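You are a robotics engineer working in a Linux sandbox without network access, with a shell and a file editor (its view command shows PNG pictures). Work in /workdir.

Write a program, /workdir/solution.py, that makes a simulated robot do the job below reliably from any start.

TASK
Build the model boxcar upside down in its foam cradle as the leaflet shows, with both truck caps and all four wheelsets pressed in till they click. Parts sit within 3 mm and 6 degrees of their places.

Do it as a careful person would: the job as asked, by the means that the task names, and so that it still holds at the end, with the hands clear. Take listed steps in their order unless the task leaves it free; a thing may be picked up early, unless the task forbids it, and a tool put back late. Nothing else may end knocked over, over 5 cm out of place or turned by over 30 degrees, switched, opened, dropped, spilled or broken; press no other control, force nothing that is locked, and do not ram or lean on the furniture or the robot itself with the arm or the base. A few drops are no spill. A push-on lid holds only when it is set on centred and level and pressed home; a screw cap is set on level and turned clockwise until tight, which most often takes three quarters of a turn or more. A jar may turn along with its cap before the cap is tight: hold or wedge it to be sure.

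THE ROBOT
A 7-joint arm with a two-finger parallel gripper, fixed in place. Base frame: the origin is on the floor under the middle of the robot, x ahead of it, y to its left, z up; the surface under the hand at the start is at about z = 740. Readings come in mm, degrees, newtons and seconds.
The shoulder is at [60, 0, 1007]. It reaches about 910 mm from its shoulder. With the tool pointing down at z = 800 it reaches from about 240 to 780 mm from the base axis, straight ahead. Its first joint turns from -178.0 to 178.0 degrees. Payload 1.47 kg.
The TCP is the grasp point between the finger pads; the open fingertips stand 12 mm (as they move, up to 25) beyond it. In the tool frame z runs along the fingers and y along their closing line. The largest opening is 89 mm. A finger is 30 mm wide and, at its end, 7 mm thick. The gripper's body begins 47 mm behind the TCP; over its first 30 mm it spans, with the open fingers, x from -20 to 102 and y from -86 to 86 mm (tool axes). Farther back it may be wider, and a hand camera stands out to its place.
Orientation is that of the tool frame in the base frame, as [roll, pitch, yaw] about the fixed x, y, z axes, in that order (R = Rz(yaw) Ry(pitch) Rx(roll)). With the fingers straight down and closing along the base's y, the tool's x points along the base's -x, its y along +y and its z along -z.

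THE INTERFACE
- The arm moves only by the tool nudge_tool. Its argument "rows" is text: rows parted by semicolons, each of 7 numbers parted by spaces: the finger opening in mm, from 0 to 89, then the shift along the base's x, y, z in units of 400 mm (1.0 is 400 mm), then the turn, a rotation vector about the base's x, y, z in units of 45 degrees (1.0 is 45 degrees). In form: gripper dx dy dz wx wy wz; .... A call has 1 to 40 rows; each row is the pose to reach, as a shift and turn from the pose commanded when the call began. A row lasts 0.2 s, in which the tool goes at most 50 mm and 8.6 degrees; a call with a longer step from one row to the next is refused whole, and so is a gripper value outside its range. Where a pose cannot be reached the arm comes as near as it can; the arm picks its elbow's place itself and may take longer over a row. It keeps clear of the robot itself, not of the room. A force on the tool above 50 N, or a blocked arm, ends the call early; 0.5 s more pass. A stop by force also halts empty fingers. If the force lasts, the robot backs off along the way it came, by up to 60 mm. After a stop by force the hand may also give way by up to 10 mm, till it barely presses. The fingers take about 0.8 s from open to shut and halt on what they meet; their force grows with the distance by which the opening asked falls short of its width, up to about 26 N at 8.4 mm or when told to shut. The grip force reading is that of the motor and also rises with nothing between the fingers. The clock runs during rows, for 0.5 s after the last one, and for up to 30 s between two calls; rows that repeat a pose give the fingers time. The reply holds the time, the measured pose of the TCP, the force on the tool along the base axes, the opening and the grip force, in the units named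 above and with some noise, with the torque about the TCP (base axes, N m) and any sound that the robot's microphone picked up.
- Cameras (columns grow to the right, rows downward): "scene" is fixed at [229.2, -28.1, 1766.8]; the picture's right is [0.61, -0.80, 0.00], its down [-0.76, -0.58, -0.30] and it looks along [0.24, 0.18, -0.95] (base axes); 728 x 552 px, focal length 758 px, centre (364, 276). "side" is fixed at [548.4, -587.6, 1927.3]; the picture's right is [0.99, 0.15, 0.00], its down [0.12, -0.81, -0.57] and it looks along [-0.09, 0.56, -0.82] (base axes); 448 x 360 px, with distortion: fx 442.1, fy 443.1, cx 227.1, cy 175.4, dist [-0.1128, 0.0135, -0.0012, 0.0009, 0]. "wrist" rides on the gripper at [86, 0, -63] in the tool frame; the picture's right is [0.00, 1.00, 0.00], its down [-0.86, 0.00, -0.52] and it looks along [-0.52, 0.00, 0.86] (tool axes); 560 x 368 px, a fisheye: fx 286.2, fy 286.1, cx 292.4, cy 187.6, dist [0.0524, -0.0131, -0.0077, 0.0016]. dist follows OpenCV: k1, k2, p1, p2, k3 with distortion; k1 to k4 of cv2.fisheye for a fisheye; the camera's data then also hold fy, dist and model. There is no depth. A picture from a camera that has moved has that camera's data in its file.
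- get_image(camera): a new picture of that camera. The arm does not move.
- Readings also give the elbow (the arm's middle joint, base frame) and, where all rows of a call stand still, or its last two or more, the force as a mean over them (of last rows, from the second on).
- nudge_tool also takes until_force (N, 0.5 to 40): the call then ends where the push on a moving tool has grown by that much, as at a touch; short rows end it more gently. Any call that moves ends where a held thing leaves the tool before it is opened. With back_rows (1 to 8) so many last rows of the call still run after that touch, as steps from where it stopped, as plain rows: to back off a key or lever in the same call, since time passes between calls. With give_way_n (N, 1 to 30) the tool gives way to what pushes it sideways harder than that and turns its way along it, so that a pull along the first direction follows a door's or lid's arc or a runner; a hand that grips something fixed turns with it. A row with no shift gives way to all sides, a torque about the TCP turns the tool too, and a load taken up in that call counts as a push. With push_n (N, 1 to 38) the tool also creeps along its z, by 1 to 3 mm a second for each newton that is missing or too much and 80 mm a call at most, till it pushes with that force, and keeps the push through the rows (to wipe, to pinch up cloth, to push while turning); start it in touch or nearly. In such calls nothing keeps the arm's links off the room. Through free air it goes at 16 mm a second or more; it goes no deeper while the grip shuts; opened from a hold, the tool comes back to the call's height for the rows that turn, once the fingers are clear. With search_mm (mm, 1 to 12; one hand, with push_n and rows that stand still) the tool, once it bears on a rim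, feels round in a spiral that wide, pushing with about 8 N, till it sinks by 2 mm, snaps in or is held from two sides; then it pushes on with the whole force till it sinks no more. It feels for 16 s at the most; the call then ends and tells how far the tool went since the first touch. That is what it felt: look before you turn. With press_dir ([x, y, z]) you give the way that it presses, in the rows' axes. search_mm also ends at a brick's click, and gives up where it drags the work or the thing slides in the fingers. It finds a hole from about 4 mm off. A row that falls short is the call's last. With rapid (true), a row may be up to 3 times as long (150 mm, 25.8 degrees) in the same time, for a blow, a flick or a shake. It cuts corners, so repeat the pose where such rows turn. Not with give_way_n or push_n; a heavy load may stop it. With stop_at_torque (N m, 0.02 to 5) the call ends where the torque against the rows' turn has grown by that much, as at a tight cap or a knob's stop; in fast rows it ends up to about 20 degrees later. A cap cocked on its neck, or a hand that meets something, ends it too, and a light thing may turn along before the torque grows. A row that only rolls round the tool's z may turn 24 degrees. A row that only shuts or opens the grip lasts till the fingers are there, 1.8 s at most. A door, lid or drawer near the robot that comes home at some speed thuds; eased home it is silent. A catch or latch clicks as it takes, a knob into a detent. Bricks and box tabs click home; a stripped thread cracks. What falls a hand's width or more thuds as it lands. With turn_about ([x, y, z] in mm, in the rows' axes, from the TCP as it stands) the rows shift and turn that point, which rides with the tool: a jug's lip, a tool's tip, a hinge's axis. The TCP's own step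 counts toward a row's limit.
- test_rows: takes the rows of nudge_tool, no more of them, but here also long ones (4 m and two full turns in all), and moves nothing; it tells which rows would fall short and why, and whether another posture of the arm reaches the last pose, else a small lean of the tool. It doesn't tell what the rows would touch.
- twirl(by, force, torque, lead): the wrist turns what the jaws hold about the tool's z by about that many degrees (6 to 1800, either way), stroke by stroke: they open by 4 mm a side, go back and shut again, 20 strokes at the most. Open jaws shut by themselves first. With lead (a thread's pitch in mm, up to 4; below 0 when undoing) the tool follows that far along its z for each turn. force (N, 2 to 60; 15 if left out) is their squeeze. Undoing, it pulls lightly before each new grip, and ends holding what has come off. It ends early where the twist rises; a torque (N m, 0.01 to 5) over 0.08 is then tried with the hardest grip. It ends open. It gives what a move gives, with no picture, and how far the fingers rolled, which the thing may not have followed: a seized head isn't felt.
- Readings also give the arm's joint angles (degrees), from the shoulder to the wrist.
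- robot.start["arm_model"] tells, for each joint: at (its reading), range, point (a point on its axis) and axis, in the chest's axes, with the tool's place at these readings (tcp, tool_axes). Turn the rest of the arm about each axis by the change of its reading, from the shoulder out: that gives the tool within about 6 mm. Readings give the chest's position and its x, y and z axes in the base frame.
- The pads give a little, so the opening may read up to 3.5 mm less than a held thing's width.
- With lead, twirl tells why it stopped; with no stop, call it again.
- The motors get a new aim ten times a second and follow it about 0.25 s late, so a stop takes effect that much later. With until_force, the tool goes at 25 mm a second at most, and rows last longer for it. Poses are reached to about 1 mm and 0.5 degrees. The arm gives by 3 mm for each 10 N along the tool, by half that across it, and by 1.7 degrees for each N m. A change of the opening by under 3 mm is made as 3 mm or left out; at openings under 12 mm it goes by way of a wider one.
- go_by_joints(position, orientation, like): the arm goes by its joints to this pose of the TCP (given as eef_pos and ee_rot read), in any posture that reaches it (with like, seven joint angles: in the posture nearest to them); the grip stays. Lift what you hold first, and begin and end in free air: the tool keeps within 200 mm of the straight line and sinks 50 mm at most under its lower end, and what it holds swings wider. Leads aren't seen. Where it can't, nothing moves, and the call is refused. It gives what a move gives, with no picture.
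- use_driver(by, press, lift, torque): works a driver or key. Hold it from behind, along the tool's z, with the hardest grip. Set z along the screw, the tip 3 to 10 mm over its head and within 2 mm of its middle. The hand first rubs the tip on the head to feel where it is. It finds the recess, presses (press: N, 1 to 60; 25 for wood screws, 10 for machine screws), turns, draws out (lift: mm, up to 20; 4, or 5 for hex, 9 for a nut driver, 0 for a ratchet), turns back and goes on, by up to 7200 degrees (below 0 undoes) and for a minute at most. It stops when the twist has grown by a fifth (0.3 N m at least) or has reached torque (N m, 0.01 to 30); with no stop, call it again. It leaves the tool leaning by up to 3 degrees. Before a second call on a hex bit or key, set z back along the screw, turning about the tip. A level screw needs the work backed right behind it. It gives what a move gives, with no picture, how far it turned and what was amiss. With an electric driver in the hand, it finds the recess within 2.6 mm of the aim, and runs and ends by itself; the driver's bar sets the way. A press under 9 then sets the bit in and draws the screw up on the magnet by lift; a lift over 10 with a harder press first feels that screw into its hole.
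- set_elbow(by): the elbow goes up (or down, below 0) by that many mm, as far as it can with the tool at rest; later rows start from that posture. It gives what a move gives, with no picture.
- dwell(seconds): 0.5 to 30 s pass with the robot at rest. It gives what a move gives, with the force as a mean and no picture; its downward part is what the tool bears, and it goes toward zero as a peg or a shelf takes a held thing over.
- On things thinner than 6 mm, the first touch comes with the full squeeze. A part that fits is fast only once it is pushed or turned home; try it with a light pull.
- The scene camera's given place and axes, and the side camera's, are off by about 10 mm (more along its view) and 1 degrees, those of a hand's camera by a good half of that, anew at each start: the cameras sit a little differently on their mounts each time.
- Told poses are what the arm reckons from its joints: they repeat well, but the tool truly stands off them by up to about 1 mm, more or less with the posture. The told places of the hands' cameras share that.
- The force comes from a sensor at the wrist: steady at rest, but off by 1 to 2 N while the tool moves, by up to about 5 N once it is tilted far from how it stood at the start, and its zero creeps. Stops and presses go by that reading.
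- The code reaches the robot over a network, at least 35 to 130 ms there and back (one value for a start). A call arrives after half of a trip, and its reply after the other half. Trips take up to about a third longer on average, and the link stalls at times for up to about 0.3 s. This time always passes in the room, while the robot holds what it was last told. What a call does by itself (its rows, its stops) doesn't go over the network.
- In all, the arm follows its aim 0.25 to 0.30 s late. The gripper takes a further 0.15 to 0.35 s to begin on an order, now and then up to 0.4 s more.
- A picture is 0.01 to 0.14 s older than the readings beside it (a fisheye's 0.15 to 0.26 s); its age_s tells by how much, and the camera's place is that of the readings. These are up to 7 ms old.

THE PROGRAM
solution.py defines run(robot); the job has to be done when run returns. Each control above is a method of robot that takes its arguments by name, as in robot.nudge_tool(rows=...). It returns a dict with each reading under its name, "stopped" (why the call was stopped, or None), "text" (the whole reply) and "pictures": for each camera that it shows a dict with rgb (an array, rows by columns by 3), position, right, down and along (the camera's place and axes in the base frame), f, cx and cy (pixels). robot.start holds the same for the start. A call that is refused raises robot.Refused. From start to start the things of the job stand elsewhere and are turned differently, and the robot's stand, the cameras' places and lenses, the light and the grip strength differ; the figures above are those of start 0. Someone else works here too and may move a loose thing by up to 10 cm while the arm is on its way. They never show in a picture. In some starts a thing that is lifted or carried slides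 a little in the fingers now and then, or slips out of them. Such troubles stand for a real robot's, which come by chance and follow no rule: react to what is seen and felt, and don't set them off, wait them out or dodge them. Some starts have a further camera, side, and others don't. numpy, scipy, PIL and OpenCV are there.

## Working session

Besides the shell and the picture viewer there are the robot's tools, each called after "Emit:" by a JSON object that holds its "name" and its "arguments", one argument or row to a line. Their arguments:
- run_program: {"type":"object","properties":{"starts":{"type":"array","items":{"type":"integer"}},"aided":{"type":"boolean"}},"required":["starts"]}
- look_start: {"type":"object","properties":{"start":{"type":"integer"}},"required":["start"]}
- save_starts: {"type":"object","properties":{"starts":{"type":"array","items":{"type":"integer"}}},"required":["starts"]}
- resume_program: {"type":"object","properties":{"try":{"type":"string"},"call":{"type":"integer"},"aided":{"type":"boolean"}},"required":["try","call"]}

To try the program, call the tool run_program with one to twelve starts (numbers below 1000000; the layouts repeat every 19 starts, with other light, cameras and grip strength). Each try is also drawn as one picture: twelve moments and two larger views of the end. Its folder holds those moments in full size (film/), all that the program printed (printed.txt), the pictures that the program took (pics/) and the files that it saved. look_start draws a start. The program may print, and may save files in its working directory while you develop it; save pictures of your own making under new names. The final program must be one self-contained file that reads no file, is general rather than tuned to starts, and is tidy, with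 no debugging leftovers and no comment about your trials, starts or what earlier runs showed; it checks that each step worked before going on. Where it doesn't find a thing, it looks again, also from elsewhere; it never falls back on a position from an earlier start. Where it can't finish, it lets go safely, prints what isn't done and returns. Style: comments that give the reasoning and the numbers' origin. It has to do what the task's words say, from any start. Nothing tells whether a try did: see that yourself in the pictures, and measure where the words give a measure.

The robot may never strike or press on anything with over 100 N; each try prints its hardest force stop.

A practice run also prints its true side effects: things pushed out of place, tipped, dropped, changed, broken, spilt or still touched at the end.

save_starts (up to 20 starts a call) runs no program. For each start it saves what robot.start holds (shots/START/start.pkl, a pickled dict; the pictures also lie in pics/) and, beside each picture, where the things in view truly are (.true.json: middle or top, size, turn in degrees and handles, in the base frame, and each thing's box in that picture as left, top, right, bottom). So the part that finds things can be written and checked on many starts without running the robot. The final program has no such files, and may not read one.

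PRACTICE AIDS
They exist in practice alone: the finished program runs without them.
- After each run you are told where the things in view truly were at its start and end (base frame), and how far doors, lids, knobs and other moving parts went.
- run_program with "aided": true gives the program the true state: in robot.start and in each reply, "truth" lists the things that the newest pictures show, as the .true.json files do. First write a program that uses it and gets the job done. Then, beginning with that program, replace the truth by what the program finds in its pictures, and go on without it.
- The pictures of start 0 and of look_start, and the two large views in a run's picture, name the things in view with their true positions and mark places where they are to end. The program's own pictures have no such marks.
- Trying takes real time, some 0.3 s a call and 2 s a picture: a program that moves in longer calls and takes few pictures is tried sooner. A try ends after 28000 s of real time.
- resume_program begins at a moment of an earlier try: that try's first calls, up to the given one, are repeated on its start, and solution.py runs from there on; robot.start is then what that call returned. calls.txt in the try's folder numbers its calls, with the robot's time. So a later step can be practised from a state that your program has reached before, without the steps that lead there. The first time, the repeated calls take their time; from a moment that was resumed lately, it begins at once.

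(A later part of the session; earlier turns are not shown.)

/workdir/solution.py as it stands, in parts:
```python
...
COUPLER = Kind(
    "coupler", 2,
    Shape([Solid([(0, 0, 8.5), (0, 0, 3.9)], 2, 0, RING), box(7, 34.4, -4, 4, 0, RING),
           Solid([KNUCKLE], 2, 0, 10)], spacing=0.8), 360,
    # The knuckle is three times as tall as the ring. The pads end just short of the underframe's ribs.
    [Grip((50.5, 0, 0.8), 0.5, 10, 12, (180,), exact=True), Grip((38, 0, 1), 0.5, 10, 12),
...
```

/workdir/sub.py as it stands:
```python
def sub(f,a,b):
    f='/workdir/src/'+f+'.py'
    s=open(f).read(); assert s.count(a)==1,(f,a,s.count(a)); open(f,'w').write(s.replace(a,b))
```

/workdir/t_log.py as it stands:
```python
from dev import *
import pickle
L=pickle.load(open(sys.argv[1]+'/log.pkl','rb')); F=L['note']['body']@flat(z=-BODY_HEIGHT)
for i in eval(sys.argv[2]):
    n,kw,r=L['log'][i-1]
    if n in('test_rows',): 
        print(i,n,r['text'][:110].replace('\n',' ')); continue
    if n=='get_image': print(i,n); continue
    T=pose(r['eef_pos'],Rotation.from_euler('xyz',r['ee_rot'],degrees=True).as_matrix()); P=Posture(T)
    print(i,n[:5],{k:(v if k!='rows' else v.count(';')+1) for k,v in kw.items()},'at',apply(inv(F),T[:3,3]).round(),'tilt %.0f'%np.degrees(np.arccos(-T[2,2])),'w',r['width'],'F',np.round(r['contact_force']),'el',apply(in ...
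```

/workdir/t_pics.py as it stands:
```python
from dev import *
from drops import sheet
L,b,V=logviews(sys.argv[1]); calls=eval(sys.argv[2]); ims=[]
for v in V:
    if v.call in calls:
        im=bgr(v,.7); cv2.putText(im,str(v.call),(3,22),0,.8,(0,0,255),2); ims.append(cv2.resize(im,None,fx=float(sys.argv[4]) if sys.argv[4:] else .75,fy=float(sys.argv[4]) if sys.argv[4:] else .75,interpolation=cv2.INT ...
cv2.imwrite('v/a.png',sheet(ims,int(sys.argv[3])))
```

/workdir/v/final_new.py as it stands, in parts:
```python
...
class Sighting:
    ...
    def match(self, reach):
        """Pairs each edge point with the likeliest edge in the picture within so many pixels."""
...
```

Emit:
{"name": "run_program", "arguments": {
  "starts": [419,420,421,422,423,424,425,426,427,428,429,430]
}}

```text
start 419: the program ran to its end; ended at 805 s after 459 calls; force stops 0; side effects: none; picture: runs/056_start419/film.png
truly, at the start (base frame, mm): steel weight middle [318.0, 576.0, 744.0], turned -127.0 degrees; underframe middle [291.0, 287.0, 746.0], turned 162.0 degrees; knuckle coupler middle [69.0, 479.0, 745.0], turned 9.0 degrees; truck frame middle [567.0, 172.0, 748.0], turned 101.0 degrees; knuckle coupler middle [193.0, 568.0, 745.0], turned 155.0 degrees; truck frame middle [431.0, 74.0, 748.0], turned 124.0 degrees; truck cap middle [84.0, 424.0, 745.0], turned -176.0 degrees; wheelset middle [380.0, 136.0, 750.0], turned 16.0 degrees; wheelset middle [543.0, -9.0, 750.0], turned 58.0 degrees; truck cap middle [116.0, 626.0, 745.0], turned -66.0 degrees; wheelset middle [620.0, 54.0, 750.0], turned -150.0 degrees; wheelset middle [517.0, 222.0, 750.0], turned 131.0 degrees; wheelset holder middle [488.0, 120.0, 743.0], turned -45.0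 degrees; boxcar body middle [389.0, 375.0, 785.0], turned -45.0 degrees; boxcar leaflet middle [542.0, 414.0, 885.0], turned -45.0 degrees; stone abutment middle [647.0, -10.0, 770.0], turned -45.0 degrees
truly, at the end (base frame, mm): steel weight middle [389.0, 376.0, 808.0], turned -45.0 degrees; underframe middle [389.0, 376.0, 810.0], turned 135.0 degrees; knuckle coupler middle [320.0, 446.0, 813.0], turned 135.0 degrees; truck frame middle [333.0, 432.0, 819.0], turned 134.0 degrees; knuckle coupler middle [459.0, 306.0, 813.0], turned -44.0 degrees; truck frame middle [446.0, 319.0, 819.0], turned 134.0 degrees; truck cap middle [333.0, 432.0, 822.0], turned 155.0 degrees; wheelset middle [320.0, 445.0, 822.0], turned 134.0 degrees; wheelset middle [345.0, 419.0, 822.0], turned 134.0 degrees; truck cap middle [446.0, 319.0, 822.0], turned -106.0 degrees; wheelset middle [459.0, 306.0, 822.0], turned -47.0 degrees; wheelset middle [434.0, 332.0, 822.0], turned 134.0 degrees; boxcar body middle [389.0, 376.0, 785.0], turned -45.0 degrees; boxcar leaflet middle [542.0, 414.0, 885.0], turned -45.0 degrees; wheelset holder middle [488.0, 120.0, 743.0], turned -45.0 degrees
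The boxcar is built.
cpu 127 calls 459 pics 72

start 420: the program ran to its end; ended at 931 s after 493 calls; force stops 0; side effects: none; picture: runs/056_start420/film.png
truly, at the start (base frame, mm): steel weight middle [343.0, 503.0, 744.0], turned 165.0 degrees; underframe middle [276.0, 288.0, 746.0], turned -50.0 degrees; knuckle coupler middle [270.0, 466.0, 745.0], turned -154.0 degrees; truck frame middle [762.0, 106.0, 748.0], turned 103.0 degrees; knuckle coupler middle [171.0, 419.0, 745.0], turned -136.0 degrees; truck frame middle [748.0, -17.0, 748.0], turned 86.0 degrees; truck cap middle [183.0, 284.0, 745.0], turned 168.0 degrees; wheelset middle [508.0, 19.0, 752.0], turned 90.0 degrees; wheelset middle [454.0, 60.0, 750.0], turned -149.0 degrees; truck cap middle [128.0, 358.0, 745.0], turned -30.0 degrees; wheelset middle [514.0, -56.0, 752.0], turned -31.0 degrees; wheelset middle [601.0, 17.0, 750.0], turned -169.0 degrees; boxcar body middle [460.0, 233.0, 785.0], turned -45.0 degrees; boxcar leaflet middle [574.0, 306.0, 885.0], turned -47.0 degrees; wheelset holder middle [570.0, -52.0, 743.0], turned -47.0 degrees; medium stone pier middle [760.0, -95.0, 782.0], turned -45.0 degrees
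truly, at the end (base frame, mm): steel weight middle [460.0, 234.0, 808.0], turned 135.0 degrees; underframe middle [460.0, 234.0, 810.0], turned -45.0 degrees; knuckle coupler middle [530.0, 164.0, 813.0], turned -46.0 degrees; truck frame middle [516.0, 178.0, 819.0], turned 134.0 degrees; knuckle coupler middle [390.0, 304.0, 813.0], turned 135.0 degrees; truck frame middle [404.0, 291.0, 819.0], turned 136.0 degrees; truck cap middle [404.0, 291.0, 822.0], turned 139.0 degrees; wheelset middle [529.0, 165.0, 822.0], turned 134.0 degrees; wheelset middle [416.0, 278.0, 822.0], turned -44.0 degrees; truck cap middle [517.0, 178.0, 822.0], turned -85.0 degrees; wheelset middle [504.0, 191.0, 822.0], turned -45.0 degrees; wheelset middle [391.0, 304.0, 822.0], turned -44.0 degrees; boxcar leaflet middle [574.0, 306.0, 885.0], turned -47.0 degrees; boxcar body middle [460.0, 234.0, 785.0], turned -45.0 degrees; wheelset holder middle [571.0, -51.0, 743.0], turned -48.0 degrees
The boxcar is built.
cpu 159 calls 493 pics 81

start 421: the program ran to its end; ended at 1456 s after 808 calls; force stops 0; side effects: none; picture: runs/056_start421/film.png
truly, at the start (base frame, mm): steel weight middle [416.0, 544.0, 744.0], turned -109.0 degrees; underframe middle [422.0, 193.0, 746.0], turned 138.0 degrees; knuckle coupler middle [317.0, 438.0, 745.0], turned 170.0 degrees; truck frame middle [557.0, 177.0, 748.0], turned 132.0 degrees; knuckle coupler middle [434.0, 295.0, 745.0], turned 97.0 degrees; truck frame middle [739.0, 75.0, 748.0], turned -105.0 degrees; truck cap middle [194.0, 471.0, 745.0], turned 114.0 degrees; wheelset middle [655.0, -80.0, 750.0], turned 140.0 degrees; wheelset middle [786.0, 197.0, 750.0], turned -39.0 degrees; truck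 cap middle [392.0, 455.0, 745.0], turned -31.0 degrees; wheelset middle [745.0, -36.0, 750.0], turned 68.0 degrees; wheelset middle [880.0, 111.0, 750.0], turned 32.0 degrees; coach bolt middle [29.0, 685.0, 1109.0], turned -18.0 degrees
truly, at the end (base frame, mm): steel weight middle [531.0, 305.0, 808.0], turned 135.0 degrees; underframe middle [531.0, 305.0, 810.0], turned 135.0 degrees; knuckle coupler middle [461.0, 375.0, 813.0], turned 136.0 degrees; truck frame middle [587.0, 249.0, 819.0], turned 136.0 degrees; knuckle coupler middle [600.0, 235.0, 813.0], turned -45.0 degrees; truck frame middle [474.0, 361.0, 819.0], turned -45.0 degrees; truck cap middle [587.0, 248.0, 822.0], turned 125.0 degrees; wheelset middle [487.0, 349.0, 822.0], turned -45.0 degrees; wheelset middle [574.0, 261.0, 822.0], turned -44.0 degrees; truck cap middle [474.0, 362.0, 822.0], turned -28.0 degrees; wheelset middle [461.0, 374.0, 822.0], turned 136.0 degrees; wheelset middle [600.0, 236.0, 822.0], turned 136.0 degrees; boxcar leaflet middle [627.0, 396.0, 885.0], turned -45.0 degrees; boxcar body middle [531.0, 305.0, 785.0], turned -45.0 degrees; wheelset holder middle [629.0, 50.0, 743.0], turned -45.0 degrees
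The truck cap at the right end is not seen to be home, and is examined.
The boxcar is built.
cpu 241 calls 808 pics 134

start 422: the program ran to its end; ended at 929 s after 499 calls; force stops 0; side effects: none; picture: runs/056_start422/film.png
truly, at the start (base frame, mm): steel weight middle [240.0, 423.0, 744.0], turned -42.0 degrees; underframe middle [375.0, 251.0, 746.0], turned -52.0 degrees; knuckle coupler middle [347.0, 184.0, 745.0], turned 148.0 degrees; truck frame middle [759.0, -90.0, 748.0], turned 43.0 degrees; knuckle coupler middle [362.0, 391.0, 745.0], turned 115.0 degrees; truck frame middle [547.0, -43.0, 748.0], turned -149.0 degrees; truck cap middle [282.0, 462.0, 745.0], turned -96.0 degrees; wheelset middle [509.0, 98.0, 750.0], turned 77.0 degrees; wheelset middle [485.0, 31.0, 750.0], turned 77.0 degrees; truck cap middle [374.0, 487.0, 745.0], turned -47.0 degrees; wheelset middle [716.0, -155.0, 750.0], turned 125.0 degrees; wheelset middle [789.0, 121.0, 750.0], turned -173.0 degrees; wheelset holder middle [629.0, -21.0, 743.0], turned -45.0 degrees
truly, at the end (base frame, mm): steel weight middle [531.0, 234.0, 808.0], turned -45.0 degrees; underframe middle [531.0, 234.0, 810.0], turned -45.0 degrees; knuckle coupler middle [462.0, 303.0, 813.0], turned 136.0 degrees; truck frame middle [588.0, 177.0, 819.0], turned 136.0 degrees; knuckle coupler middle [601.0, 164.0, 813.0], turned -45.0 degrees; truck frame middle [475.0, 291.0, 819.0], turned -44.0 degrees; truck cap middle [588.0, 177.0, 822.0], turned -121.0 degrees; wheelset middle [575.0, 190.0, 822.0], turned 136.0 degrees; wheelset middle [488.0, 278.0, 822.0], turned 136.0 degrees; truck cap middle [475.0, 290.0, 822.0], turned -71.0 degrees;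 wheelset middle [462.0, 303.0, 822.0], turned 136.0 degrees; wheelset middle [601.0, 165.0, 822.0], turned 136.0 degrees; boxcar leaflet middle [630.0, 334.0, 885.0], turned -45.0 degrees; boxcar body middle [531.0, 234.0, 785.0], turned -45.0 degrees; wheelset holder middle [629.0, -21.0, 743.0], turned -45.0 degrees
The boxcar is built.
cpu 167 calls 499 pics 84

start 423: the program ran to its end; ended at 970 s after 527 calls; force stops 0; side effects: none; picture: runs/056_start423/film.png
truly, at the start (base frame, mm): steel weight middle [597.0, 409.0, 744.0], turned -87.0 degrees; underframe middle [372.0, 210.0, 746.0], turned 78.0 degrees; knuckle coupler middle [425.0, 54.0, 745.0], turned 131.0 degrees; truck frame middle [635.0, -291.0, 748.0], turned 101.0 degrees; knuckle coupler middle [457.0, 135.0, 745.0], turned -121.0 degrees; truck frame middle [534.0, -162.0, 748.0], turned 113.0 degrees; truck cap middle [419.0, 368.0, 745.0], turned -22.0 degrees; wheelset middle [421.0, -154.0, 752.0], turned -102.0 degrees; wheelset middle [368.0, -64.0, 750.0], turned 39.0 degrees; truck cap middle [405.0, 430.0, 745.0], turned 174.0 degrees; wheelset middle [519.0, -283.0, 750.0], turned 98.0 degrees; wheelset middle [668.0, -201.0, 750.0], turned 44.0 degrees; boxcar body middle [540.0, 90.0, 785.0], turned -90.0 degrees; boxcar leaflet middle [664.0, 62.0, 885.0], turned -89.0 degrees
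truly, at the end (base frame, mm): steel weight middle [541.0, 91.0, 808.0], turned -90.0 degrees; underframe middle [541.0, 90.0, 810.0], turned 90.0 degrees; knuckle coupler middle [541.0, -8.0, 813.0], turned -92.0 degrees; truck frame middle [541.0, 10.0, 819.0], turned 91.0 degrees; knuckle coupler middle [541.0, 189.0, 813.0], turned 90.0 degrees; truck frame middle [541.0, 170.0, 819.0], turned 91.0 degrees; truck cap middle [541.0, 171.0, 822.0], turned -57.0 degrees; wheelset middle [540.0, 188.0, 822.0], turned -88.0 degrees; wheelset middle [541.0, 152.0, 822.0], turned 91.0 degrees; truck cap middle [541.0, 11.0, 822.0], turned 159.0 degrees; wheelset middle [541.0, 28.0, 822.0], turned 91.0 degrees; wheelset middle [542.0, -8.0, 822.0], turned 91.0 degrees; boxcar leaflet middle [664.0, 62.0, 885.0], turned -89.0 degrees; boxcar body middle [541.0, 91.0, 785.0], turned -90.0 degrees; wheelset holder middle [438.0, -157.0, 743.0], turned -89.0 degrees
The underframe has slipped out of the hand and is looked for.
The boxcar is built.
cpu 196 calls 527 pics 96

start 424: the program ran to its end; ended at 871 s after 472 calls; force stops 0; side effects: none; picture: runs/056_start424/film.png
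truly, at the start (base frame, mm): steel weight middle [296.0, 554.0, 744.0], turned -89.0 degrees; underframe middle [274.0, 225.0, 746.0], turned 136.0 degrees; knuckle coupler middle [322.0, 262.0, 745.0], turned -51.0 degrees; truck frame middle [697.0, -10.0, 748.0], turned -45.0 degrees; knuckle coupler middle [235.0, 422.0, 745.0], turned -156.0 degrees; truck frame middle [556.0, 138.0, 748.0], turned 168.0 degrees; truck cap middle [154.0, 474.0, 745.0], turned -157.0 degrees; wheelset middle [686.0, 107.0, 750.0], turned 0.0 degrees; wheelset middle [595.0, -19.0, 750.0], turned 111.0 degrees; truck cap middle [386.0, 61.0, 745.0], turned 55.0 degrees; wheelset middle [482.0, -40.0, 750.0], turned 107.0 degrees; wheelset middle [416.0, 118.0, 752.0], turned -129.0 degrees; boxcar body middle [424.0, 269.0, 785.0], turned -45.0 degrees; boxcar leaflet middle [516.0, 368.0, 885.0], turned -44.0 degrees; wheelset holder middle [477.0, 65.0, 743.0], turned -45.0 degrees
truly, at the end (base frame, mm): steel weight middle [425.0, 269.0, 808.0], turned 135.0 degrees; underframe middle [425.0, 270.0, 810.0], turned 135.0 degrees; knuckle coupler middle [495.0, 200.0, 813.0], turned -45.0 degrees; truck frame middle [481.0, 213.0, 819.0], turned 134.0 degrees; knuckle coupler middle [355.0, 339.0, 813.0], turned 135.0 degrees; truck frame middle [368.0, 326.0, 819.0], turned -45.0 degrees; truck cap middle [482.0, 213.0, 822.0], turned 135.0 degrees; wheelset middle [469.0, 226.0, 822.0], turned -46.0 degrees; wheelset middle [381.0, 313.0, 822.0], turned 135.0 degrees; truck cap middle [368.0, 326.0, 822.0], turned 84.0 degrees; wheelset middle [356.0, 339.0, 822.0], turned 135.0 degrees; wheelset middle [494.0, 200.0, 822.0], turned -46.0 degrees; boxcar leaflet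 middle [516.0, 368.0, 885.0], turned -44.0 degrees; boxcar body middle [425.0, 269.0, 785.0], turned -45.0 degrees; wheelset holder middle [476.0, 66.0, 743.0], turned -45.0 degrees
The boxcar is built.
cpu 140 calls 472 pics 77

start 425: the program ran to its end; ended at 837 s after 449 calls; force stops 0; side effects: none; picture: runs/056_start425/film.png
truly, at the start (base frame, mm): steel weight middle [320.0, 397.0, 744.0], turned 142.0 degrees; underframe middle [438.0, 110.0, 746.0], turned 138.0 degrees; knuckle coupler middle [318.0, 226.0, 745.0], turned 26.0 degrees; truck frame middle [643.0, 10.0, 748.0], turned 59.0 degrees; knuckle coupler middle [282.0, 310.0, 745.0], turned -57.0 degrees; truck frame middle [867.0, 38.0, 748.0], turned 157.0 degrees; truck cap middle [231.0, 198.0, 745.0], turned -161.0 degrees; wheelset middle [431.0, 10.0, 750.0], turned 96.0 degrees; wheelset middle [726.0, -44.0, 750.0], turned -101.0 degrees; truck cap middle [393.0, 324.0, 745.0], turned -1.0 degrees; wheelset middle [763.0, -4.0, 750.0], turned 31.0 degrees; wheelset middle [585.0, -150.0, 750.0], turned -136.0 degrees; wheelset holder middle [629.0, -92.0, 743.0], turned -45.0 degrees; boxcar body middle [530.0, 163.0, 785.0], turned -45.0 degrees; boxcar leaflet middle [611.0, 263.0, 885.0], turned -44.0 degrees; stone abutment middle [788.0, -223.0, 770.0], turned -45.0 degrees
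truly, at the end (base frame, mm): steel weight middle [531.0, 163.0, 808.0], turned 135.0 degrees; underframe middle [531.0, 163.0, 810.0], turned 135.0 degrees; knuckle coupler middle [600.0, 93.0, 813.0], turned -46.0 degrees; truck frame middle [475.0, 220.0, 819.0], turned 135.0 degrees; knuckle coupler middle [462.0, 233.0, 813.0], turned 135.0 degrees; truck frame middle [588.0, 106.0, 819.0], turned 135.0 degrees; truck cap middle [475.0, 219.0, 823.0], turned -178.0 degrees; wheelset middle [488.0, 207.0, 822.0], turned 134.0 degrees; wheelset middle [462.0, 232.0, 822.0], turned -45.0 degrees; truck cap middle [588.0, 106.0, 823.0], turned 48.0 degrees; wheelset middle [600.0, 93.0, 822.0], turned -45.0 degrees; wheelset middle [575.0, 119.0, 822.0], turned -45.0 degrees; boxcar leaflet middle [611.0, 263.0, 885.0], turned -44.0 degrees; boxcar body middle [531.0, 163.0, 785.0], turned -45.0 degrees; wheelset holder middle [629.0, -92.0, 743.0], turned -45.0 degrees
The boxcar is built.
cpu 132 calls 449 pics 75

start 426: the program ran to its end; ended at 868 s after 460 calls; force stops 0; side effects: none; picture: runs/056_start426/film.png
truly, at the start (base frame, mm): steel weight middle [297.0, 341.0, 744.0], turned -129.0 degrees; underframe middle [326.0, 132.0, 746.0], turned -34.0 degrees; knuckle coupler middle [186.0, 295.0, 745.0], turned 41.0 degrees; truck frame middle [603.0, 83.0, 748.0], turned -61.0 degrees; knuckle coupler middle [361.0, 346.0, 745.0], turned -132.0 degrees; truck frame middle [757.0, 146.0, 748.0], turned -142.0 degrees; truck cap middle [453.0, 137.0, 745.0], turned 109.0 degrees; wheelset middle [626.0, -151.0, 750.0], turned 58.0 degrees; wheelset middle [498.0, 94.0, 750.0], turned -70.0 degrees; truck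 cap middle [168.0, 344.0, 745.0], turned -175.0 degrees; wheelset middle [723.0, -12.0, 750.0], turned -89.0 degrees; wheelset middle [675.0, -15.0, 751.0], turned 68.0 degrees; wheelset holder middle [559.0, -21.0, 743.0], turned -45.0 degrees; boxcar body middle [460.0, 233.0, 785.0], turned -45.0 degrees
truly, at the end (base frame, mm): steel weight middle [460.0, 235.0, 808.0], turned -45.0 degrees; underframe middle [460.0, 234.0, 810.0], turned -45.0 degrees; knuckle coupler middle [391.0, 304.0, 813.0], turned 135.0 degrees; truck frame middle [404.0, 291.0, 819.0], turned 136.0 degrees; knuckle coupler middle [530.0, 165.0, 813.0], turned -44.0 degrees; truck frame middle [516.0, 178.0, 819.0], turned -43.0 degrees; truck cap middle [517.0, 178.0, 822.0], turned -175.0 degrees; wheelset middle [416.0, 278.0, 822.0], turned 136.0 degrees; wheelset middle [391.0, 303.0, 822.0], turned -44.0 degrees; truck cap middle [404.0, 291.0, 822.0], turned 147.0 degrees; wheelset middle [530.0, 165.0, 822.0], turned -43.0 degrees; wheelset middle [503.0, 190.0, 822.0], turned -43.0 degrees; boxcar leaflet middle [526.0, 358.0, 885.0], turned -44.0 degrees; boxcar body middle [460.0, 234.0, 785.0], turned -45.0 degrees; wheelset holder middle [559.0, -21.0, 743.0], turned -45.0 degrees
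The boxcar is built.
cpu 147 calls 460 pics 71

start 427: the program ran to its end; ended at 1024 s after 573 calls; force stops 0; side effects: none; picture: runs/056_start427/film.png
truly, at the start (base frame, mm): steel weight middle [215.0, 385.0, 744.0], turned 35.0 degrees; underframe middle [351.0, 184.0, 746.0], turned -46.0 degrees; knuckle coupler middle [295.0, 339.0, 745.0], turned 67.0 degrees; truck frame middle [475.0, 50.0, 748.0], turned 149.0 degrees; knuckle coupler middle [247.0, 497.0, 745.0], turned 60.0 degrees; truck frame middle [709.0, 16.0, 748.0], turned -18.0 degrees; truck cap middle [341.0, 598.0, 745.0], turned 36.0 degrees; wheelset middle [601.0, 153.0, 750.0], turned 27.0 degrees; wheelset middle [768.0, 214.0, 750.0], turned -90.0 degrees; truck cap middle [187.0, 580.0, 745.0], turned -123.0 degrees; wheelset middle [455.0, 170.0, 752.0], turned -163.0 degrees; wheelset middle [559.0, -37.0, 750.0], turned 42.0 degrees; boxcar leaflet middle [554.0, 398.0, 885.0], turned -44.0 degrees; boxcar body middle [460.0, 304.0, 785.0], turned -45.0 degrees; wheelset holder middle [518.0, 119.0, 743.0], turned -45.0 degrees
truly, at the end (base frame, mm): steel weight middle [461.0, 304.0, 808.0], turned 135.0 degrees; underframe middle [461.0, 305.0, 810.0], turned -45.0 degrees; knuckle coupler middle [391.0, 374.0, 813.0], turned 135.0 degrees; truck frame middle [404.0, 361.0, 819.0], turned 137.0 degrees; knuckle coupler middle [531.0, 235.0, 813.0], turned -43.0 degrees; truck frame middle [517.0, 248.0, 819.0], turned 136.0 degrees; truck cap middle [404.0, 361.0, 822.0], turned -28.0 degrees; wheelset middle [417.0, 349.0, 822.0], turned 137.0 degrees; wheelset middle [530.0, 236.0, 822.0], turned -44.0 degrees; truck cap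 middle [517.0, 248.0, 822.0], turned -169.0 degrees; wheelset middle [391.0, 373.0, 822.0], turned 137.0 degrees; wheelset middle [504.0, 261.0, 822.0], turned 136.0 degrees; boxcar leaflet middle [554.0, 398.0, 885.0], turned -44.0 degrees; boxcar body middle [461.0, 305.0, 785.0], turned -45.0 degrees; wheelset holder middle [518.0, 119.0, 743.0], turned -45.0 degrees
The coupler at the right end is not seen to be home, and is examined.
The boxcar is built.
cpu 156 calls 573 pics 93

start 428: the program ran to its end; ended at 860 s after 452 calls; force stops 0; side effects: none; picture: runs/056_start428/film.png
truly, at the start (base frame, mm): steel weight middle [317.0, 541.0, 744.0], turned -171.0 degrees; underframe middle [476.0, 372.0, 746.0], turned -45.0 degrees; knuckle coupler middle [453.0, 552.0, 745.0], turned 127.0 degrees; truck frame middle [658.0, 62.0, 748.0], turned 33.0 degrees; knuckle coupler middle [380.0, 360.0, 745.0], turned -46.0 degrees; truck frame middle [772.0, -23.0, 748.0], turned -164.0 degrees; truck cap middle [367.0, 467.0, 745.0], turned 110.0 degrees; wheelset middle [868.0, 158.0, 750.0], turned 114.0 degrees; wheelset middle [752.0, 249.0, 750.0], turned -85.0 degrees; truck cap middle [438.0, 335.0, 745.0], turned -36.0 degrees; wheelset middle [757.0, 163.0, 750.0], turned 175.0 degrees; wheelset middle [600.0, 229.0, 750.0], turned -160.0 degrees; boxcar body middle [601.0, 375.0, 785.0], turned -45.0 degrees; boxcar leaflet middle [701.0, 475.0, 885.0], turned -45.0 degrees; wheelset holder middle [700.0, 120.0, 743.0], turned -45.0 degrees
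truly, at the end (base frame, mm): steel weight middle [602.0, 375.0, 808.0], turned 135.0 degrees; underframe middle [602.0, 376.0, 810.0], turned -45.0 degrees; knuckle coupler middle [672.0, 306.0, 813.0], turned -45.0 degrees; truck frame middle [545.0, 432.0, 819.0], turned 135.0 degrees; knuckle coupler middle [532.0, 445.0, 813.0], turned 135.0 degrees; truck frame middle [658.0, 319.0, 819.0], turned 133.0 degrees; truck cap middle [659.0, 319.0, 822.0], turned 82.0 degrees; wheelset middle [671.0, 306.0, 822.0], turned 133.0 degrees; wheelset middle [646.0, 332.0, 822.0], turned -46.0 degrees; truck cap middle [545.0, 432.0, 822.0], turned -33.0 degrees; wheelset middle [533.0, 444.0, 822.0], turned -44.0 degrees; wheelset middle [558.0, 419.0, 822.0], turned -45.0 degrees; boxcar leaflet middle [701.0, 475.0, 885.0], turned -45.0 degrees; boxcar body middle [602.0, 375.0, 785.0], turned -45.0 degrees; wheelset holder middle [700.0, 120.0, 743.0], turned -45.0 degrees
The boxcar is built.
cpu 130 calls 452 pics 71

start 429: the program ran to its end; ended at 944 s after 528 calls; force stops 0; side effects: none; picture: runs/056_start429/film.png
truly, at the start (base frame, mm): steel weight middle [415.0, 292.0, 744.0], turned 129.0 degrees; underframe middle [529.0, 123.0, 746.0], turned 160.0 degrees; knuckle coupler middle [432.0, 521.0, 745.0], turned -2.0 degrees; truck frame middle [729.0, 89.0, 748.0], turned -3.0 degrees; knuckle coupler middle [416.0, 437.0, 745.0], turned -151.0 degrees; truck frame middle [843.0, 101.0, 748.0], turned 72.0 degrees; truck cap middle [346.0, 443.0, 745.0], turned 143.0 degrees; wheelset middle [684.0, -72.0, 751.0], turned -12.0 degrees; wheelset middle [904.0, -3.0, 750.0], turned -46.0 degrees; truck cap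 middle [282.0, 316.0, 745.0], turned -163.0 degrees; wheelset middle [598.0, -25.0, 750.0], turned -6.0 degrees; wheelset middle [779.0, -145.0, 750.0], turned -39.0 degrees; coach bolt middle [100.0, 614.0, 1109.0], turned -18.0 degrees; hinge middle [289.0, 693.0, 1101.0], turned -37.0 degrees
truly, at the end (base frame, mm): steel weight middle [602.0, 234.0, 808.0], turned 135.0 degrees; underframe middle [602.0, 234.0, 810.0], turned 135.0 degrees; knuckle coupler middle [532.0, 303.0, 813.0], turned 135.0 degrees; truck frame middle [545.0, 290.0, 819.0], turned 134.0 degrees; knuckle coupler middle [672.0, 165.0, 813.0], turned -44.0 degrees; truck frame middle [658.0, 177.0, 819.0], turned 136.0 degrees; truck cap middle [545.0, 290.0, 822.0], turned 120.0 degrees; wheelset middle [533.0, 303.0, 822.0], turned 134.0 degrees; wheelset middle [671.0, 165.0, 822.0], turned 136.0 degrees; truck cap middle [659.0, 177.0, 822.0], turned 162.0 degrees; wheelset middle [558.0, 277.0, 822.0], turned 134.0 degrees; wheelset middle [645.0, 190.0, 822.0], turned -44.0 degrees; boxcar leaflet middle [701.0, 334.0, 885.0], turned -45.0 degrees; boxcar body middle [602.0, 234.0, 785.0], turned -45.0 degrees; wheelset holder middle [703.0, -14.0, 743.0], turned -42.0 degrees
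The wheelset has slipped out of the hand and is looked for.
The wheelset has slipped out of the hand and is looked for.
The boxcar is built.
cpu 152 calls 528 pics 87

start 430: the program ran to its end; ended at 942 s after 512 calls; force stops 0; side effects: none; picture: runs/056_start430/film.png
truly, at the start (base frame, mm): steel weight middle [417.0, 11.0, 744.0], turned -123.0 degrees; underframe middle [353.0, -168.0, 746.0], turned -92.0 degrees; knuckle coupler middle [312.0, -2.0, 745.0], turned -37.0 degrees; truck frame middle [456.0, -396.0, 748.0], turned 81.0 degrees; knuckle coupler middle [259.0, -61.0, 745.0], turned -90.0 degrees; truck frame middle [438.0, -497.0, 748.0], turned 27.0 degrees; truck cap middle [540.0, 67.0, 745.0], turned -95.0 degrees; wheelset middle [339.0, -340.0, 750.0], turned 91.0 degrees; wheelset middle [560.0, -524.0, 750.0], turned -45.0 degrees; truck cap middle [345.0, 145.0, 745.0], turned 165.0 degrees; wheelset middle [281.0, -212.0, 750.0], turned -74.0 degrees; wheelset middle [286.0, -595.0, 750.0], turned 102.0 degrees; hinge middle [545.0, 335.0, 1101.0], turned -82.0 degrees; coach bolt middle [355.0, 413.0, 1109.0], turned -63.0 degrees
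truly, at the end (base frame, mm): steel weight middle [441.0, -209.0, 808.0], turned -90.0 degrees; underframe middle [441.0, -210.0, 810.0], turned -90.0 degrees; knuckle coupler middle [441.0, -111.0, 813.0], turned 90.0 degrees; truck frame middle [441.0, -289.0, 819.0], turned 91.0 degrees; knuckle coupler middle [441.0, -309.0, 813.0], turned -90.0 degrees; truck frame middle [441.0, -130.0, 819.0], turned 90.0 degrees; truck cap middle [441.0, -130.0, 822.0], turned -147.0 degrees; wheelset middle [441.0, -148.0, 822.0], turned 90.0 degrees; wheelset middle [441.0, -307.0, 822.0], turned -89.0 degrees; truck cap middle [441.0, -290.0, 822.0], turned 157.0 degrees; wheelset middle [441.0, -112.0, 822.0], turned 90.0 degrees; wheelset middle [440.0, -271.0, 822.0], turned 91.0 degrees; boxcar leaflet middle [581.0, -210.0, 885.0], turned -90.0 degrees; boxcar body middle [441.0, -210.0, 785.0], turned -90.0 degrees; wheelset holder middle [330.0, -460.0, 743.0], turned -90.0 degrees
The wheelset has slipped out of the hand and is looked for.
The wheelset has slipped out of the hand and is looked for.
The boxcar is built.
cpu 164 calls 512 pics 84
```

```bash
cd /workdir && python strip.py solution.py && cat t_odd.sh && echo == 421 && sed -n '/sunk truck cap/,$p' runs/056_start421/dev.txt | grep -v -E " (measure|off|down|shut) " | sed 's/slack.*truck \[[^]]*\]//' | cut -c1-170 | head -90
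```

```text
2556 lines; leftovers []
long []
unused local _obstacles in suits
unused local _tool in suits
#!/bin/bash
# the unusual lines of some tries
for r in "$@"; do echo == $r; grep -v "measure\|off \[\|final\|things\|search.*\[\]$" runs/$r/dev.txt | grep -v "down False\|shut\|press\|check" | grep -v "approach.*slide -\?[05] skew 0.*True$" | awk '!($2=="sunk" && $NF<2.2)' | sed 's/moved \[.*\]//; s/  */ /g' | cut -c1-110 | head -${N:-26}; done
== 421
277 sunk truck cap at the left end 0.81
283 check truck cap at the left end  [0.22 0.33 1.33 0.04 0.42 0.  ] 0.93
292 press truck cap at the left end 2.1 11.0 ['snap'] 0.8
298 approach truck cap w14 turn 0 tilt 0 slide 5 skew 0 moved [-0.86 -0.18 -0.   -0.    0.    1.16] agree 0.7 True
311 sunk truck cap at the right end 3.26
318 sunk truck cap at the right end 2.48
324 check truck cap at the right end  [-0.32 -0.14  1.93  0.07 -0.13 -0.  ] 0.04
331 give up truck cap at the right end
341 examine truck cap [80.  0. 81.] -> [105.   4.  78.] askew 179 [0.76, -0.77] 0.89
344 approach truck cap pinch w14 tilt 48 incline -1 cost 180 rel 148
365 examine truck cap [  90. -119.    7.] -> [ 103. -123.    5.] askew 180 [0.5, 0.24] 0.66
368 approach truck cap pinch w14 tilt 48 incline 0 cost 167 rel 147
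388 examine truck cap [  90. -119.    7.] -> [  82. -106.    5.] askew 180 [0.51, 0.23] 0.74
391 approach truck cap pinch w14 tilt 48 incline 0 cost 172 rel 147
411 examine truck cap [  60. -119.    7.] -> [  46. -112.    5.] askew 180 [0.6, 0.33] 0.8
414 approach truck cap pinch w14 tilt 48 incline -0 cost 167 rel 147
435 examine truck cap [  30. -119.    7.] -> [  33. -119.    8.] askew 153 [0.09, -0.1] 0.56
438 search truck cap [  28.4  -118.83] [0.61]
448 examine truck cap [  35. -120.    5.] -> [  33. -118.    7.] askew 90 [0.07, -0.09] 0.5
451 search truck cap [  34.24 -120.1 ] [0.5]
461 examine truck cap [  33. -119.    5.] -> [  33. -118.    7.] askew 90 [0.13, -0.09] 0.62
470 examine truck cap [  33. -118.    7.] -> [  34. -118.    7.] askew 90 [0.12, -0.15] 0.6
473 search truck cap [  31.73 -119.79] [0.63]
483 examine truck cap [  33. -118.    5.] -> [  34. -119.    7.] askew 90 [0.14, -0.11] 0.64
493 examine truck cap [  34. -119.    7.] -> [  34. -119.    7.] askew 90 [0.18, -0.11] 0.68
496 approach truck cap pinch w14 tilt -18 incline -0 cost 28 rel 21
518 examine truck cap [  30. -119.    5.] -> [  31. -120.    6.] flat 0 [0.47, 0.44] 0.72
521 approach truck cap w14 turn 150 tilt 0 slide 0 skew 0 moved [  0.27  -0.35  -0.41  -0.     0.   131.21] agree 0.79 True
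534 sunk truck cap at the right end -0.02
541 check truck cap at the right end  [ 0.04 -0.23  1.37  0.14  0.38 -0.  ] 0.98
550 press truck cap at the right end 2.1 11.0 ['snap'] 0.7
555 final 
560 approach wheelset w37.4 turn 0 tilt 0 slide 0 skew 0 moved [-1.2   0.3  -0.   -0.41  0.01 -0.  ] agree 0.78 True
580 sunk wheelset at the left end 2.9
594 sunk wheelset at the left end 2.48
608 sunk wheelset at the left end 0.36
615 check wheelset at the left end  [-0.4  -0.47 -0.02  0.15 -0.   -0.25] 0.68
624 press wheelset at the left end 0.0 14.0 ['snap'] -2.0
629 final 
634 square 0.0 48.1
639 final 
643 approach wheelset w37.4 turn 0 tilt 0 slide 0 skew 0 moved [-2.03 -1.24  0.1  -0.    0.03 -0.47] agree 0.81 True
659 sunk wheelset at the left end -0.61
665 check wheelset at the left end  [ 0.11  0.13  0.4  -0.45 -0.    0.47] 0.73
675 press wheelset at the left end 0.0 15.5 ['snap'] -1.9
680 final 
684 approach wheelset w21 turn 90 tilt 34 slide 5 skew 0 moved [-0.1  -0.03 -0.    0.45  0.01 -0.24] agree 0.77 True
700 approach wheelset w37.4 turn 0 tilt 0 slide 0 skew 0 moved [-0.67  0.31  0.    0.27 -0.   -1.09] agree 0.81 True
720 sunk wheelset at the right end 0.53
726 check wheelset at the right end  [-0.86 -0.14 -0.25 -0.14  0.    0.63] 0.7
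736 press wheelset at the right end 0.2 15.5 ['snap'] -1.4
741 final 
745 approach wheelset w4 turn 0 tilt 34 slide 9 skew 0 moved [ 0.31  0.41 -0.    1.74  0.08  0.29] agree 0.7 True
760 approach wheelset w37.4 turn 180 tilt 0 slide 0 skew 0 moved [ 6.98  0.4   0.    2.8  -0.    0.74] agree 0.35 False
764 approach wheelset w37.4 turn 180 tilt 0 slide 0 skew 0 moved [ 0.06  0.18  0.    0.74 -0.02  0.55] agree 0.7 True
777 sunk wheelset at the right end -0.74
783 check wheelset at the right end  [ 0.38 -0.04  0.49  0.1   0.    0.22] 0.76
794 press wheelset at the right end 0.2 17.0 ['snap'] -1.6
799 final 
803 final 
```

```bash
cd /workdir && echo == 427 && grep -E "coupler|adopt|no fitting" runs/056_start427/dev.txt | sed 's/slack.*truck \[[^]]*\]//' | cut -c1-170 | tail -n +2; echo == 425; grep -E "cap" runs/056_start425/dev.txt | sed 's/slack.*truck \[[^]]*\]//' | cut -c1-170 | tail -n +2
```

```text
== 427
93 approach coupler w12 turn 0 tilt 0 slide 0 skew 0 moved [-0.39 -0.5   0.   -0.   -0.    0.06] agree 0.87 True
107 approach coupler w12 turn 180 tilt 0 slide 0 skew 0 moved [ 1.73  0.23  0.07  0.   -0.   -0.52] agree 0.92 True
127 sunk coupler at the left end 1.64
133 check coupler at the left end  [ 0.4   0.13  0.62  0.03  0.64 -0.3 ] 0.89
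137 approach coupler w12 turn 0 tilt 0 slide 0 skew 0 moved [-1.49 -0.59 -0.    0.   -0.    0.08] agree 0.84 True
151 approach coupler w12 turn 180 tilt 0 slide 0 skew 0 moved [ 2.69 -0.01  0.05 -0.   -0.   -0.12] agree 0.92 True
165 sunk coupler at the right end 15.32
172 sunk coupler at the right end 3.39
174 sunk coupler at the right end 3.39
176 sunk coupler at the right end 5.49
182 check coupler at the right end  [ 0.03 -0.21  4.27 -1.19 -0.43 -0.7 ] 0.74
182 give up coupler at the right end
192 examine coupler [99.  0. 73.] -> [99. -0. 77.] askew 11 [0.55, -0.5] 0.86
195 approach coupler pinch w12 tilt 0 incline -10 cost 14 rel 2
215 examine coupler [270.   1.   5.] -> [270.   1.   6.] flat 0 [0.57, 0.55] 0.78
218 approach coupler w12 turn 180 tilt 0 slide 0 skew 0 moved [ 0.81  0.1  -0.98 -0.    0.   -0.07] agree 0.89 True
238 sunk coupler at the right end 3.06
240 sunk coupler at the right end 2.96
247 check coupler at the right end  [ 0.37 -0.49  1.56  0.13  1.02  1.75] 0.86
== 425
234 sunk truck cap at the left end 0.26
240 check truck cap at the left end  [-0.03  0.27  1.03 -0.02  0.29  0.  ] 0.94
245 press truck cap at the left end 1.7 5.0 ['snap'] 1.5
251 approach truck cap w14 turn 315 tilt 0 slide 5 skew 0 moved [ 0.35  0.6  -0.    0.    0.   -4.23] agree 0.89 True
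264 sunk truck cap at the right end 1.22
271 check truck cap at the right end  [-0.12  0.15  0.79 -0.17  0.23 -0.  ] 0.97
276 press truck cap at the right end 1.8 5.0 ['snap'] 1.6
```

```bash
cd /workdir && python - <<'E'
import glob,re,numpy as np
rows=[]
for f in sorted(glob.glob('runs/0[3-5]*/dev.txt')):
    L=open(f).read().split('\n')
    for i,l in enumerate(L):
        m=re.match(r'(\d+) sunk truck cap at the \w+ end (\S+)',l)
        if m:
            nxt=L[i+1].split()
            first=not any(' sunk ' in x for x in L[max(0,i-9):i] if 'cap' in x and int(x.split()[0])>int(m[1])-17)
            rows.append((float(m[2]),f[5:-8],int(m[1]),first,nxt[1] if len(nxt)>1 else '',nxt[-1] if len(nxt)>1 and nxt[1]=='check' else ''))
s=np.array([r[0] for r in rows]); print(len(s),np.histogram(s,np.arange(-2,8,.5)))
for r in sorted(rows):
    if r[0]>1.7 or (r[5] and float(r[5])<.7): print(r)
E
sed -n '/^298 /,/^331 /p' runs/056_start421/dev.txt | sed 's/slack.*truck \[[^]]*\]//' | cut -c1-170; python t_log.py runs/056_start421 "range(309,322)" | cut -c1-130; python t_pics.py runs/056_start421 "[310,314,317,324]" 2 1.4
```

```text
297 (array([ 0,  1,  1, 23, 47, 92, 88, 15,  3,  2,  3,  5,  2,  6,  3,  1,  5,
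        0,  0]), array([-2. , -1.5, -1. , -0.5,  0. ,  0.5,  1. ,  1.5,  2. ,  2.5,  3. ,
        3.5,  4. ,  4.5,  5. ,  5.5,  6. ,  6.5,  7. ,  7.5]))
(1.72, '038_start342', 330, True, 'check', '0.92')
(1.75, '041_start354', 278, False, 'check', '0.95')
(1.83, '039_start349', 360, True, 'check', '0.96')
(1.91, '051_start380', 309, True, 'check', '0.9')
(1.93, '041_start354', 310, True, 'check', '0.94')
(1.93, '051_start378', 274, True, 'check', '0.9')
(2.01, '033_start304', 534, False, 'check', '0.89')
(2.31, '036_start304', 339, False, 'check', '0.89')
(2.48, '056_start421', 318, False, 'check', '0.04')
(2.83, '033_start303', 280, True, 'measure', '')
(2.98, '036_start304', 332, True, 'measure', '')
(3.26, '056_start421', 311, True, 'measure', '')
(3.31, '051_start377', 292, True, 'measure', '')
(3.45, '031_start259', 319, True, 'measure', '')
(3.55, '036_start315', 312, False, 'search', '')
(3.72, '039_start348', 385, False, 'measure', '')
(3.72, '048_start373', 266, True, 'measure', '')
(3.8, '051_start376', 287, True, 'measure', '')
(3.87, '036_start315', 298, True, 'measure', '')
(4.25, '041_start358', 258, True, 'measure', '')
(4.36, '039_start346', 239, True, 'measure', '')
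(4.51, '037_start328', 283, True, 'measure', '')
(4.52, '037_start327', 275, True, 'measure', '')
(4.65, '038_start338', 287, True, 'measure', '')
(4.67, '041_start354', 271, False, 'measure', '')
(4.68, '041_start354', 264, True, 'measure', '')
(4.71, '039_start348', 433, True, 'measure', '')
(5.25, '031_start217', 336, False, 'search', '')
(5.37, '031_start217', 322, True, 'measure', '')
(5.46, '048_start365', 237, False, 'measure', '')
(5.5, '033_start304', 524, True, 'measure', '')
(6.07, '041_start358', 265, False, 'measure', '')
(6.12, '048_start365', 230, True, 'measure', '')
(6.21, '039_start348', 375, False, 'measure', '')
(6.23, '039_start348', 395, False, 'set', '')
(6.32, '039_start348', 365, True, 'measure', '')
298 approach truck cap w14 turn 0 tilt 0 slide 5 skew 0 moved [-0.86 -0.18 -0.   -0.    0.    1.16] agree 0.7 True
301 down False -0.14
302 shut 14.1 14
307 measure  hand [-1.02 -0.93  0.07  0.08  0.12  0.  ] 0.84
307 off [-0.22 -0.05 21.14  0.04  0.02  0.44]
310 measure  hand [-1.02 -0.95  0.12  0.07  0.13 -0.  ] 0.85
310 off [-0.04 -0.11 10.36  0.05  0.01 -0.03]
311 sunk truck cap at the right end 3.26
314 measure  hand [-1.05 -0.9   0.07  0.06  0.12  0.  ] 0.79
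314 off [ 0.16 -0.16 12.91  0.03 -0.02 -0.09]
317 measure  hand [-1.04 -0.94  0.08  0.07  0.13  0.  ] 0.86
317 off [ 0.03 -0.1   9.78  0.03 -0.02  0.01]
318 sunk truck cap at the right end 2.48
324 check truck cap at the right end  [-0.32 -0.14  1.93  0.07 -0.13 -0.  ] 0.04
331 give up truck cap at the right end
309 nudge {'rows': 2} at [ 85.   0. 115.] tilt 0 w 14.1 F [ 1. -0.  1.] el [ -83. -362.  498.] J [39, 30, -17, 97, 10, 55, 64]  
310 get_image
311 nudge {'rows': 12, 'until_force': 2.0} at [ 84.   0. 109.] tilt 0 w 14.1 F [-0.  0.  2.] el [ -82. -360.  496.] J [39, 30, -17
312 nudge {'rows': 4} at [ 85.  -0. 118.] tilt 0 w 14.1 F [1. 0. 1.] el [ -82. -363.  499.] J [39, 29, -17, 97, 10, 55, 64]  
313 nudge {'rows': 2} at [ 85.  -0. 118.] tilt 0 w 14.1 F [1. 0. 1.] el [ -82. -363.  499.] J [39, 29, -17, 97, 10, 55, 64]  
314 get_image
315 nudge {'rows': 4} at [ 85.   0. 114.] tilt 0 w 14.1 F [ 1. -0.  1.] el [ -83. -362.  498.] J [39, 30, -17, 97, 10, 55, 64]  
316 nudge {'rows': 2} at [ 85.   0. 114.] tilt 0 w 14.1 F [1. 0. 1.] el [ -83. -362.  498.] J [39, 30, -17, 97, 10, 55, 64]  
317 get_image
318 nudge {'rows': 11, 'until_force': 2.0} at [ 84.   0. 108.] tilt 0 w 14.1 F [-0.  1.  1.] el [ -82. -360.  496.] J [39, 30, -17
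319 nudge {'rows': 3} at [ 85.   0. 109.] tilt 0 w 21.5 F [1. 0. 1.] el [ -82. -360.  496.] J [39, 30, -17, 97, 10, 54, 63]  
320 nudge {'rows': 6} at [ 84.  -0. 134.] tilt 0 w 21.5 F [1. 0. 1.] el [ -83. -368.  503.] J [39, 28, -17, 96, 9, 57, 64]  
321 test_rows every row is in reach
```

View /workdir/v/a.png

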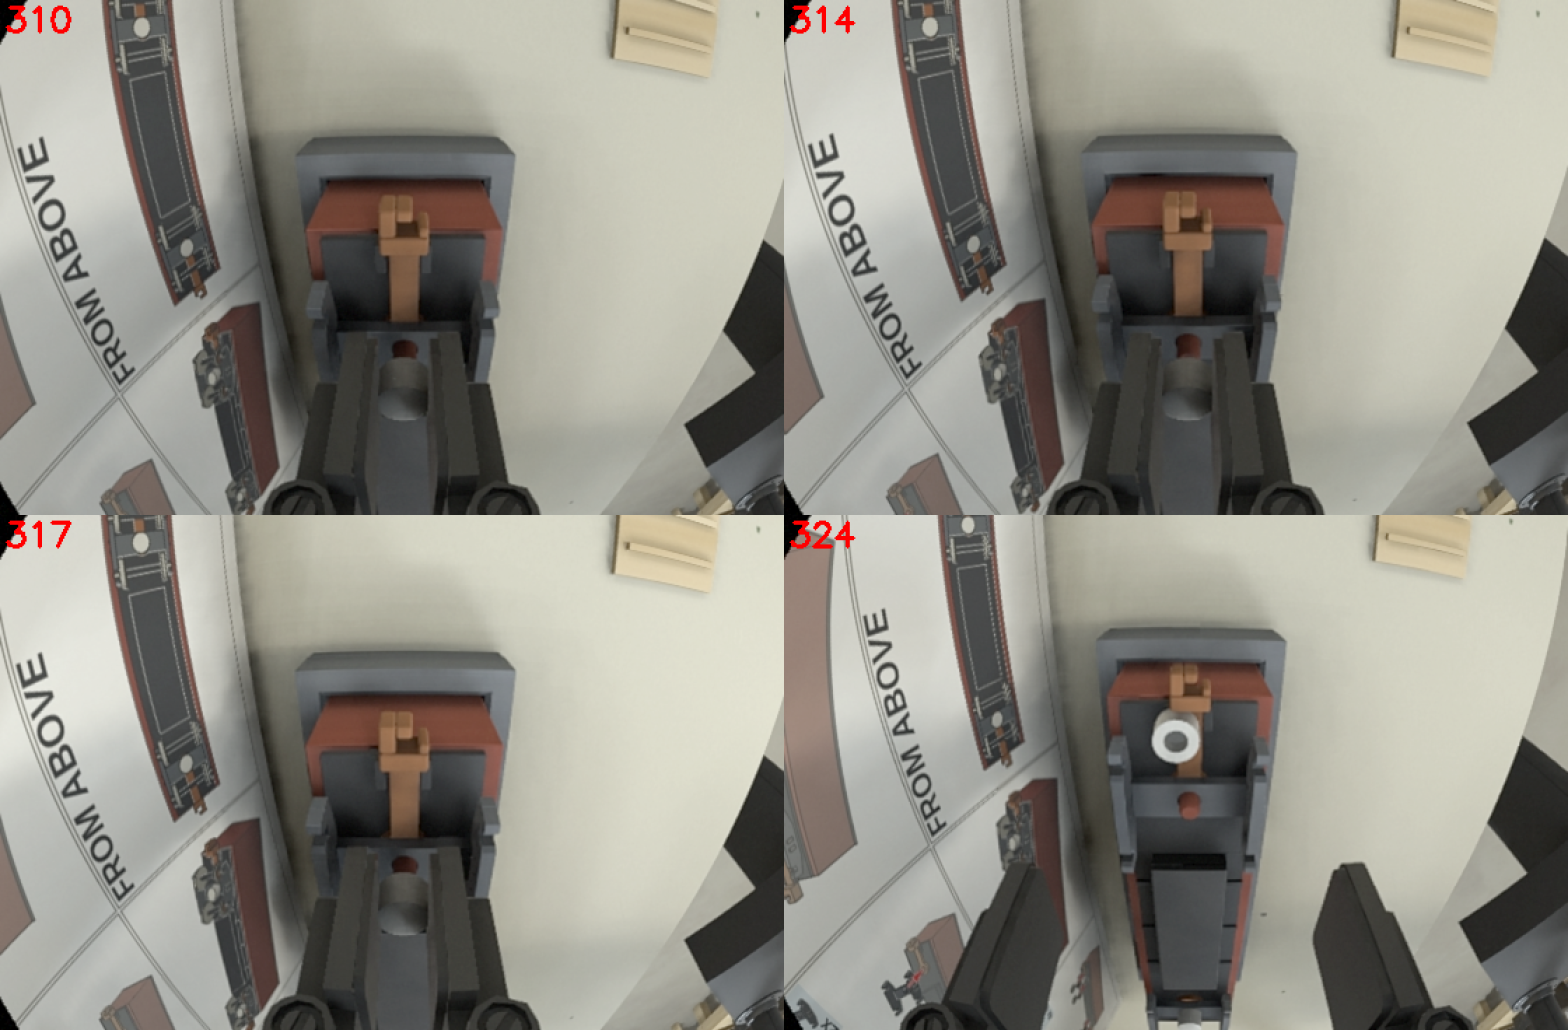

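```bash
cd /workdir && python - <<'E'
from sub import sub
sub('k_build','max(2.2, seat.lead / 2 - 1)','max(2.2, seat.lead / 2 - 1.5)')
sub('k_build','''            # A coupler's shank has 0.6 mm to spare between two ribs. If it lands on one, 3.3 mm too high,
            # it is swung about the post to one side and then to the other.
''','''            # A coupler's shank has 0.6 mm to spare between two ribs. If it lands on one, it stops 4 to 5 mm
            # short, and is swung about the post to one side and then to the other.
''')
sub('k_build','seat.kind is COUPLER and 3 < short < allowed','seat.kind is COUPLER and 3.7 < short < allowed')
E
python strip.py solution.py && diff v/final_055.py solution.py; cp solution.py v/final_057.py; grep -n -E "open\(|pickle|truth|import " solution.py
```

```text
2556 lines; leftovers []
long []
unused local _tool in suits
unused local _obstacles in suits
847a848
>         print("The arm has met something and backs out.")
2131a2133
>             print(f"The {pilot.held.kind.name} has slipped out of the hand and is looked for.")
2292a2295
>         print(f"The {seat} is not seen to be home, and is examined.")
2405,2407c2408,2410
<             short, allowed = self.sink(seat, home), max(2.2, seat.lead / 2 - 1)
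<             # A coupler's shank has 0.6 mm to spare between two ribs. If it lands on one, 3.3 mm too high,
<             # it is swung about the post to one side and then to the other.
---
>             short, allowed = self.sink(seat, home), max(2.2, seat.lead / 2 - 1.5)
>             # A coupler's shank has 0.6 mm to spare between two ribs. If it lands on one, it stops 4 to 5 mm
>             # short, and is swung about the post to one side and then to the other.
2409c2412
<                 if seat.kind is COUPLER and 3 < short < allowed:
---
>                 if seat.kind is COUPLER and 3.7 < short < allowed:
10:import copy
11:import functools
12:import itertools
13:import re
15:import cv2
16:import numpy as np
17:from scipy.spatial import ConvexHull
18:from scipy.spatial.transform import Rotation
```

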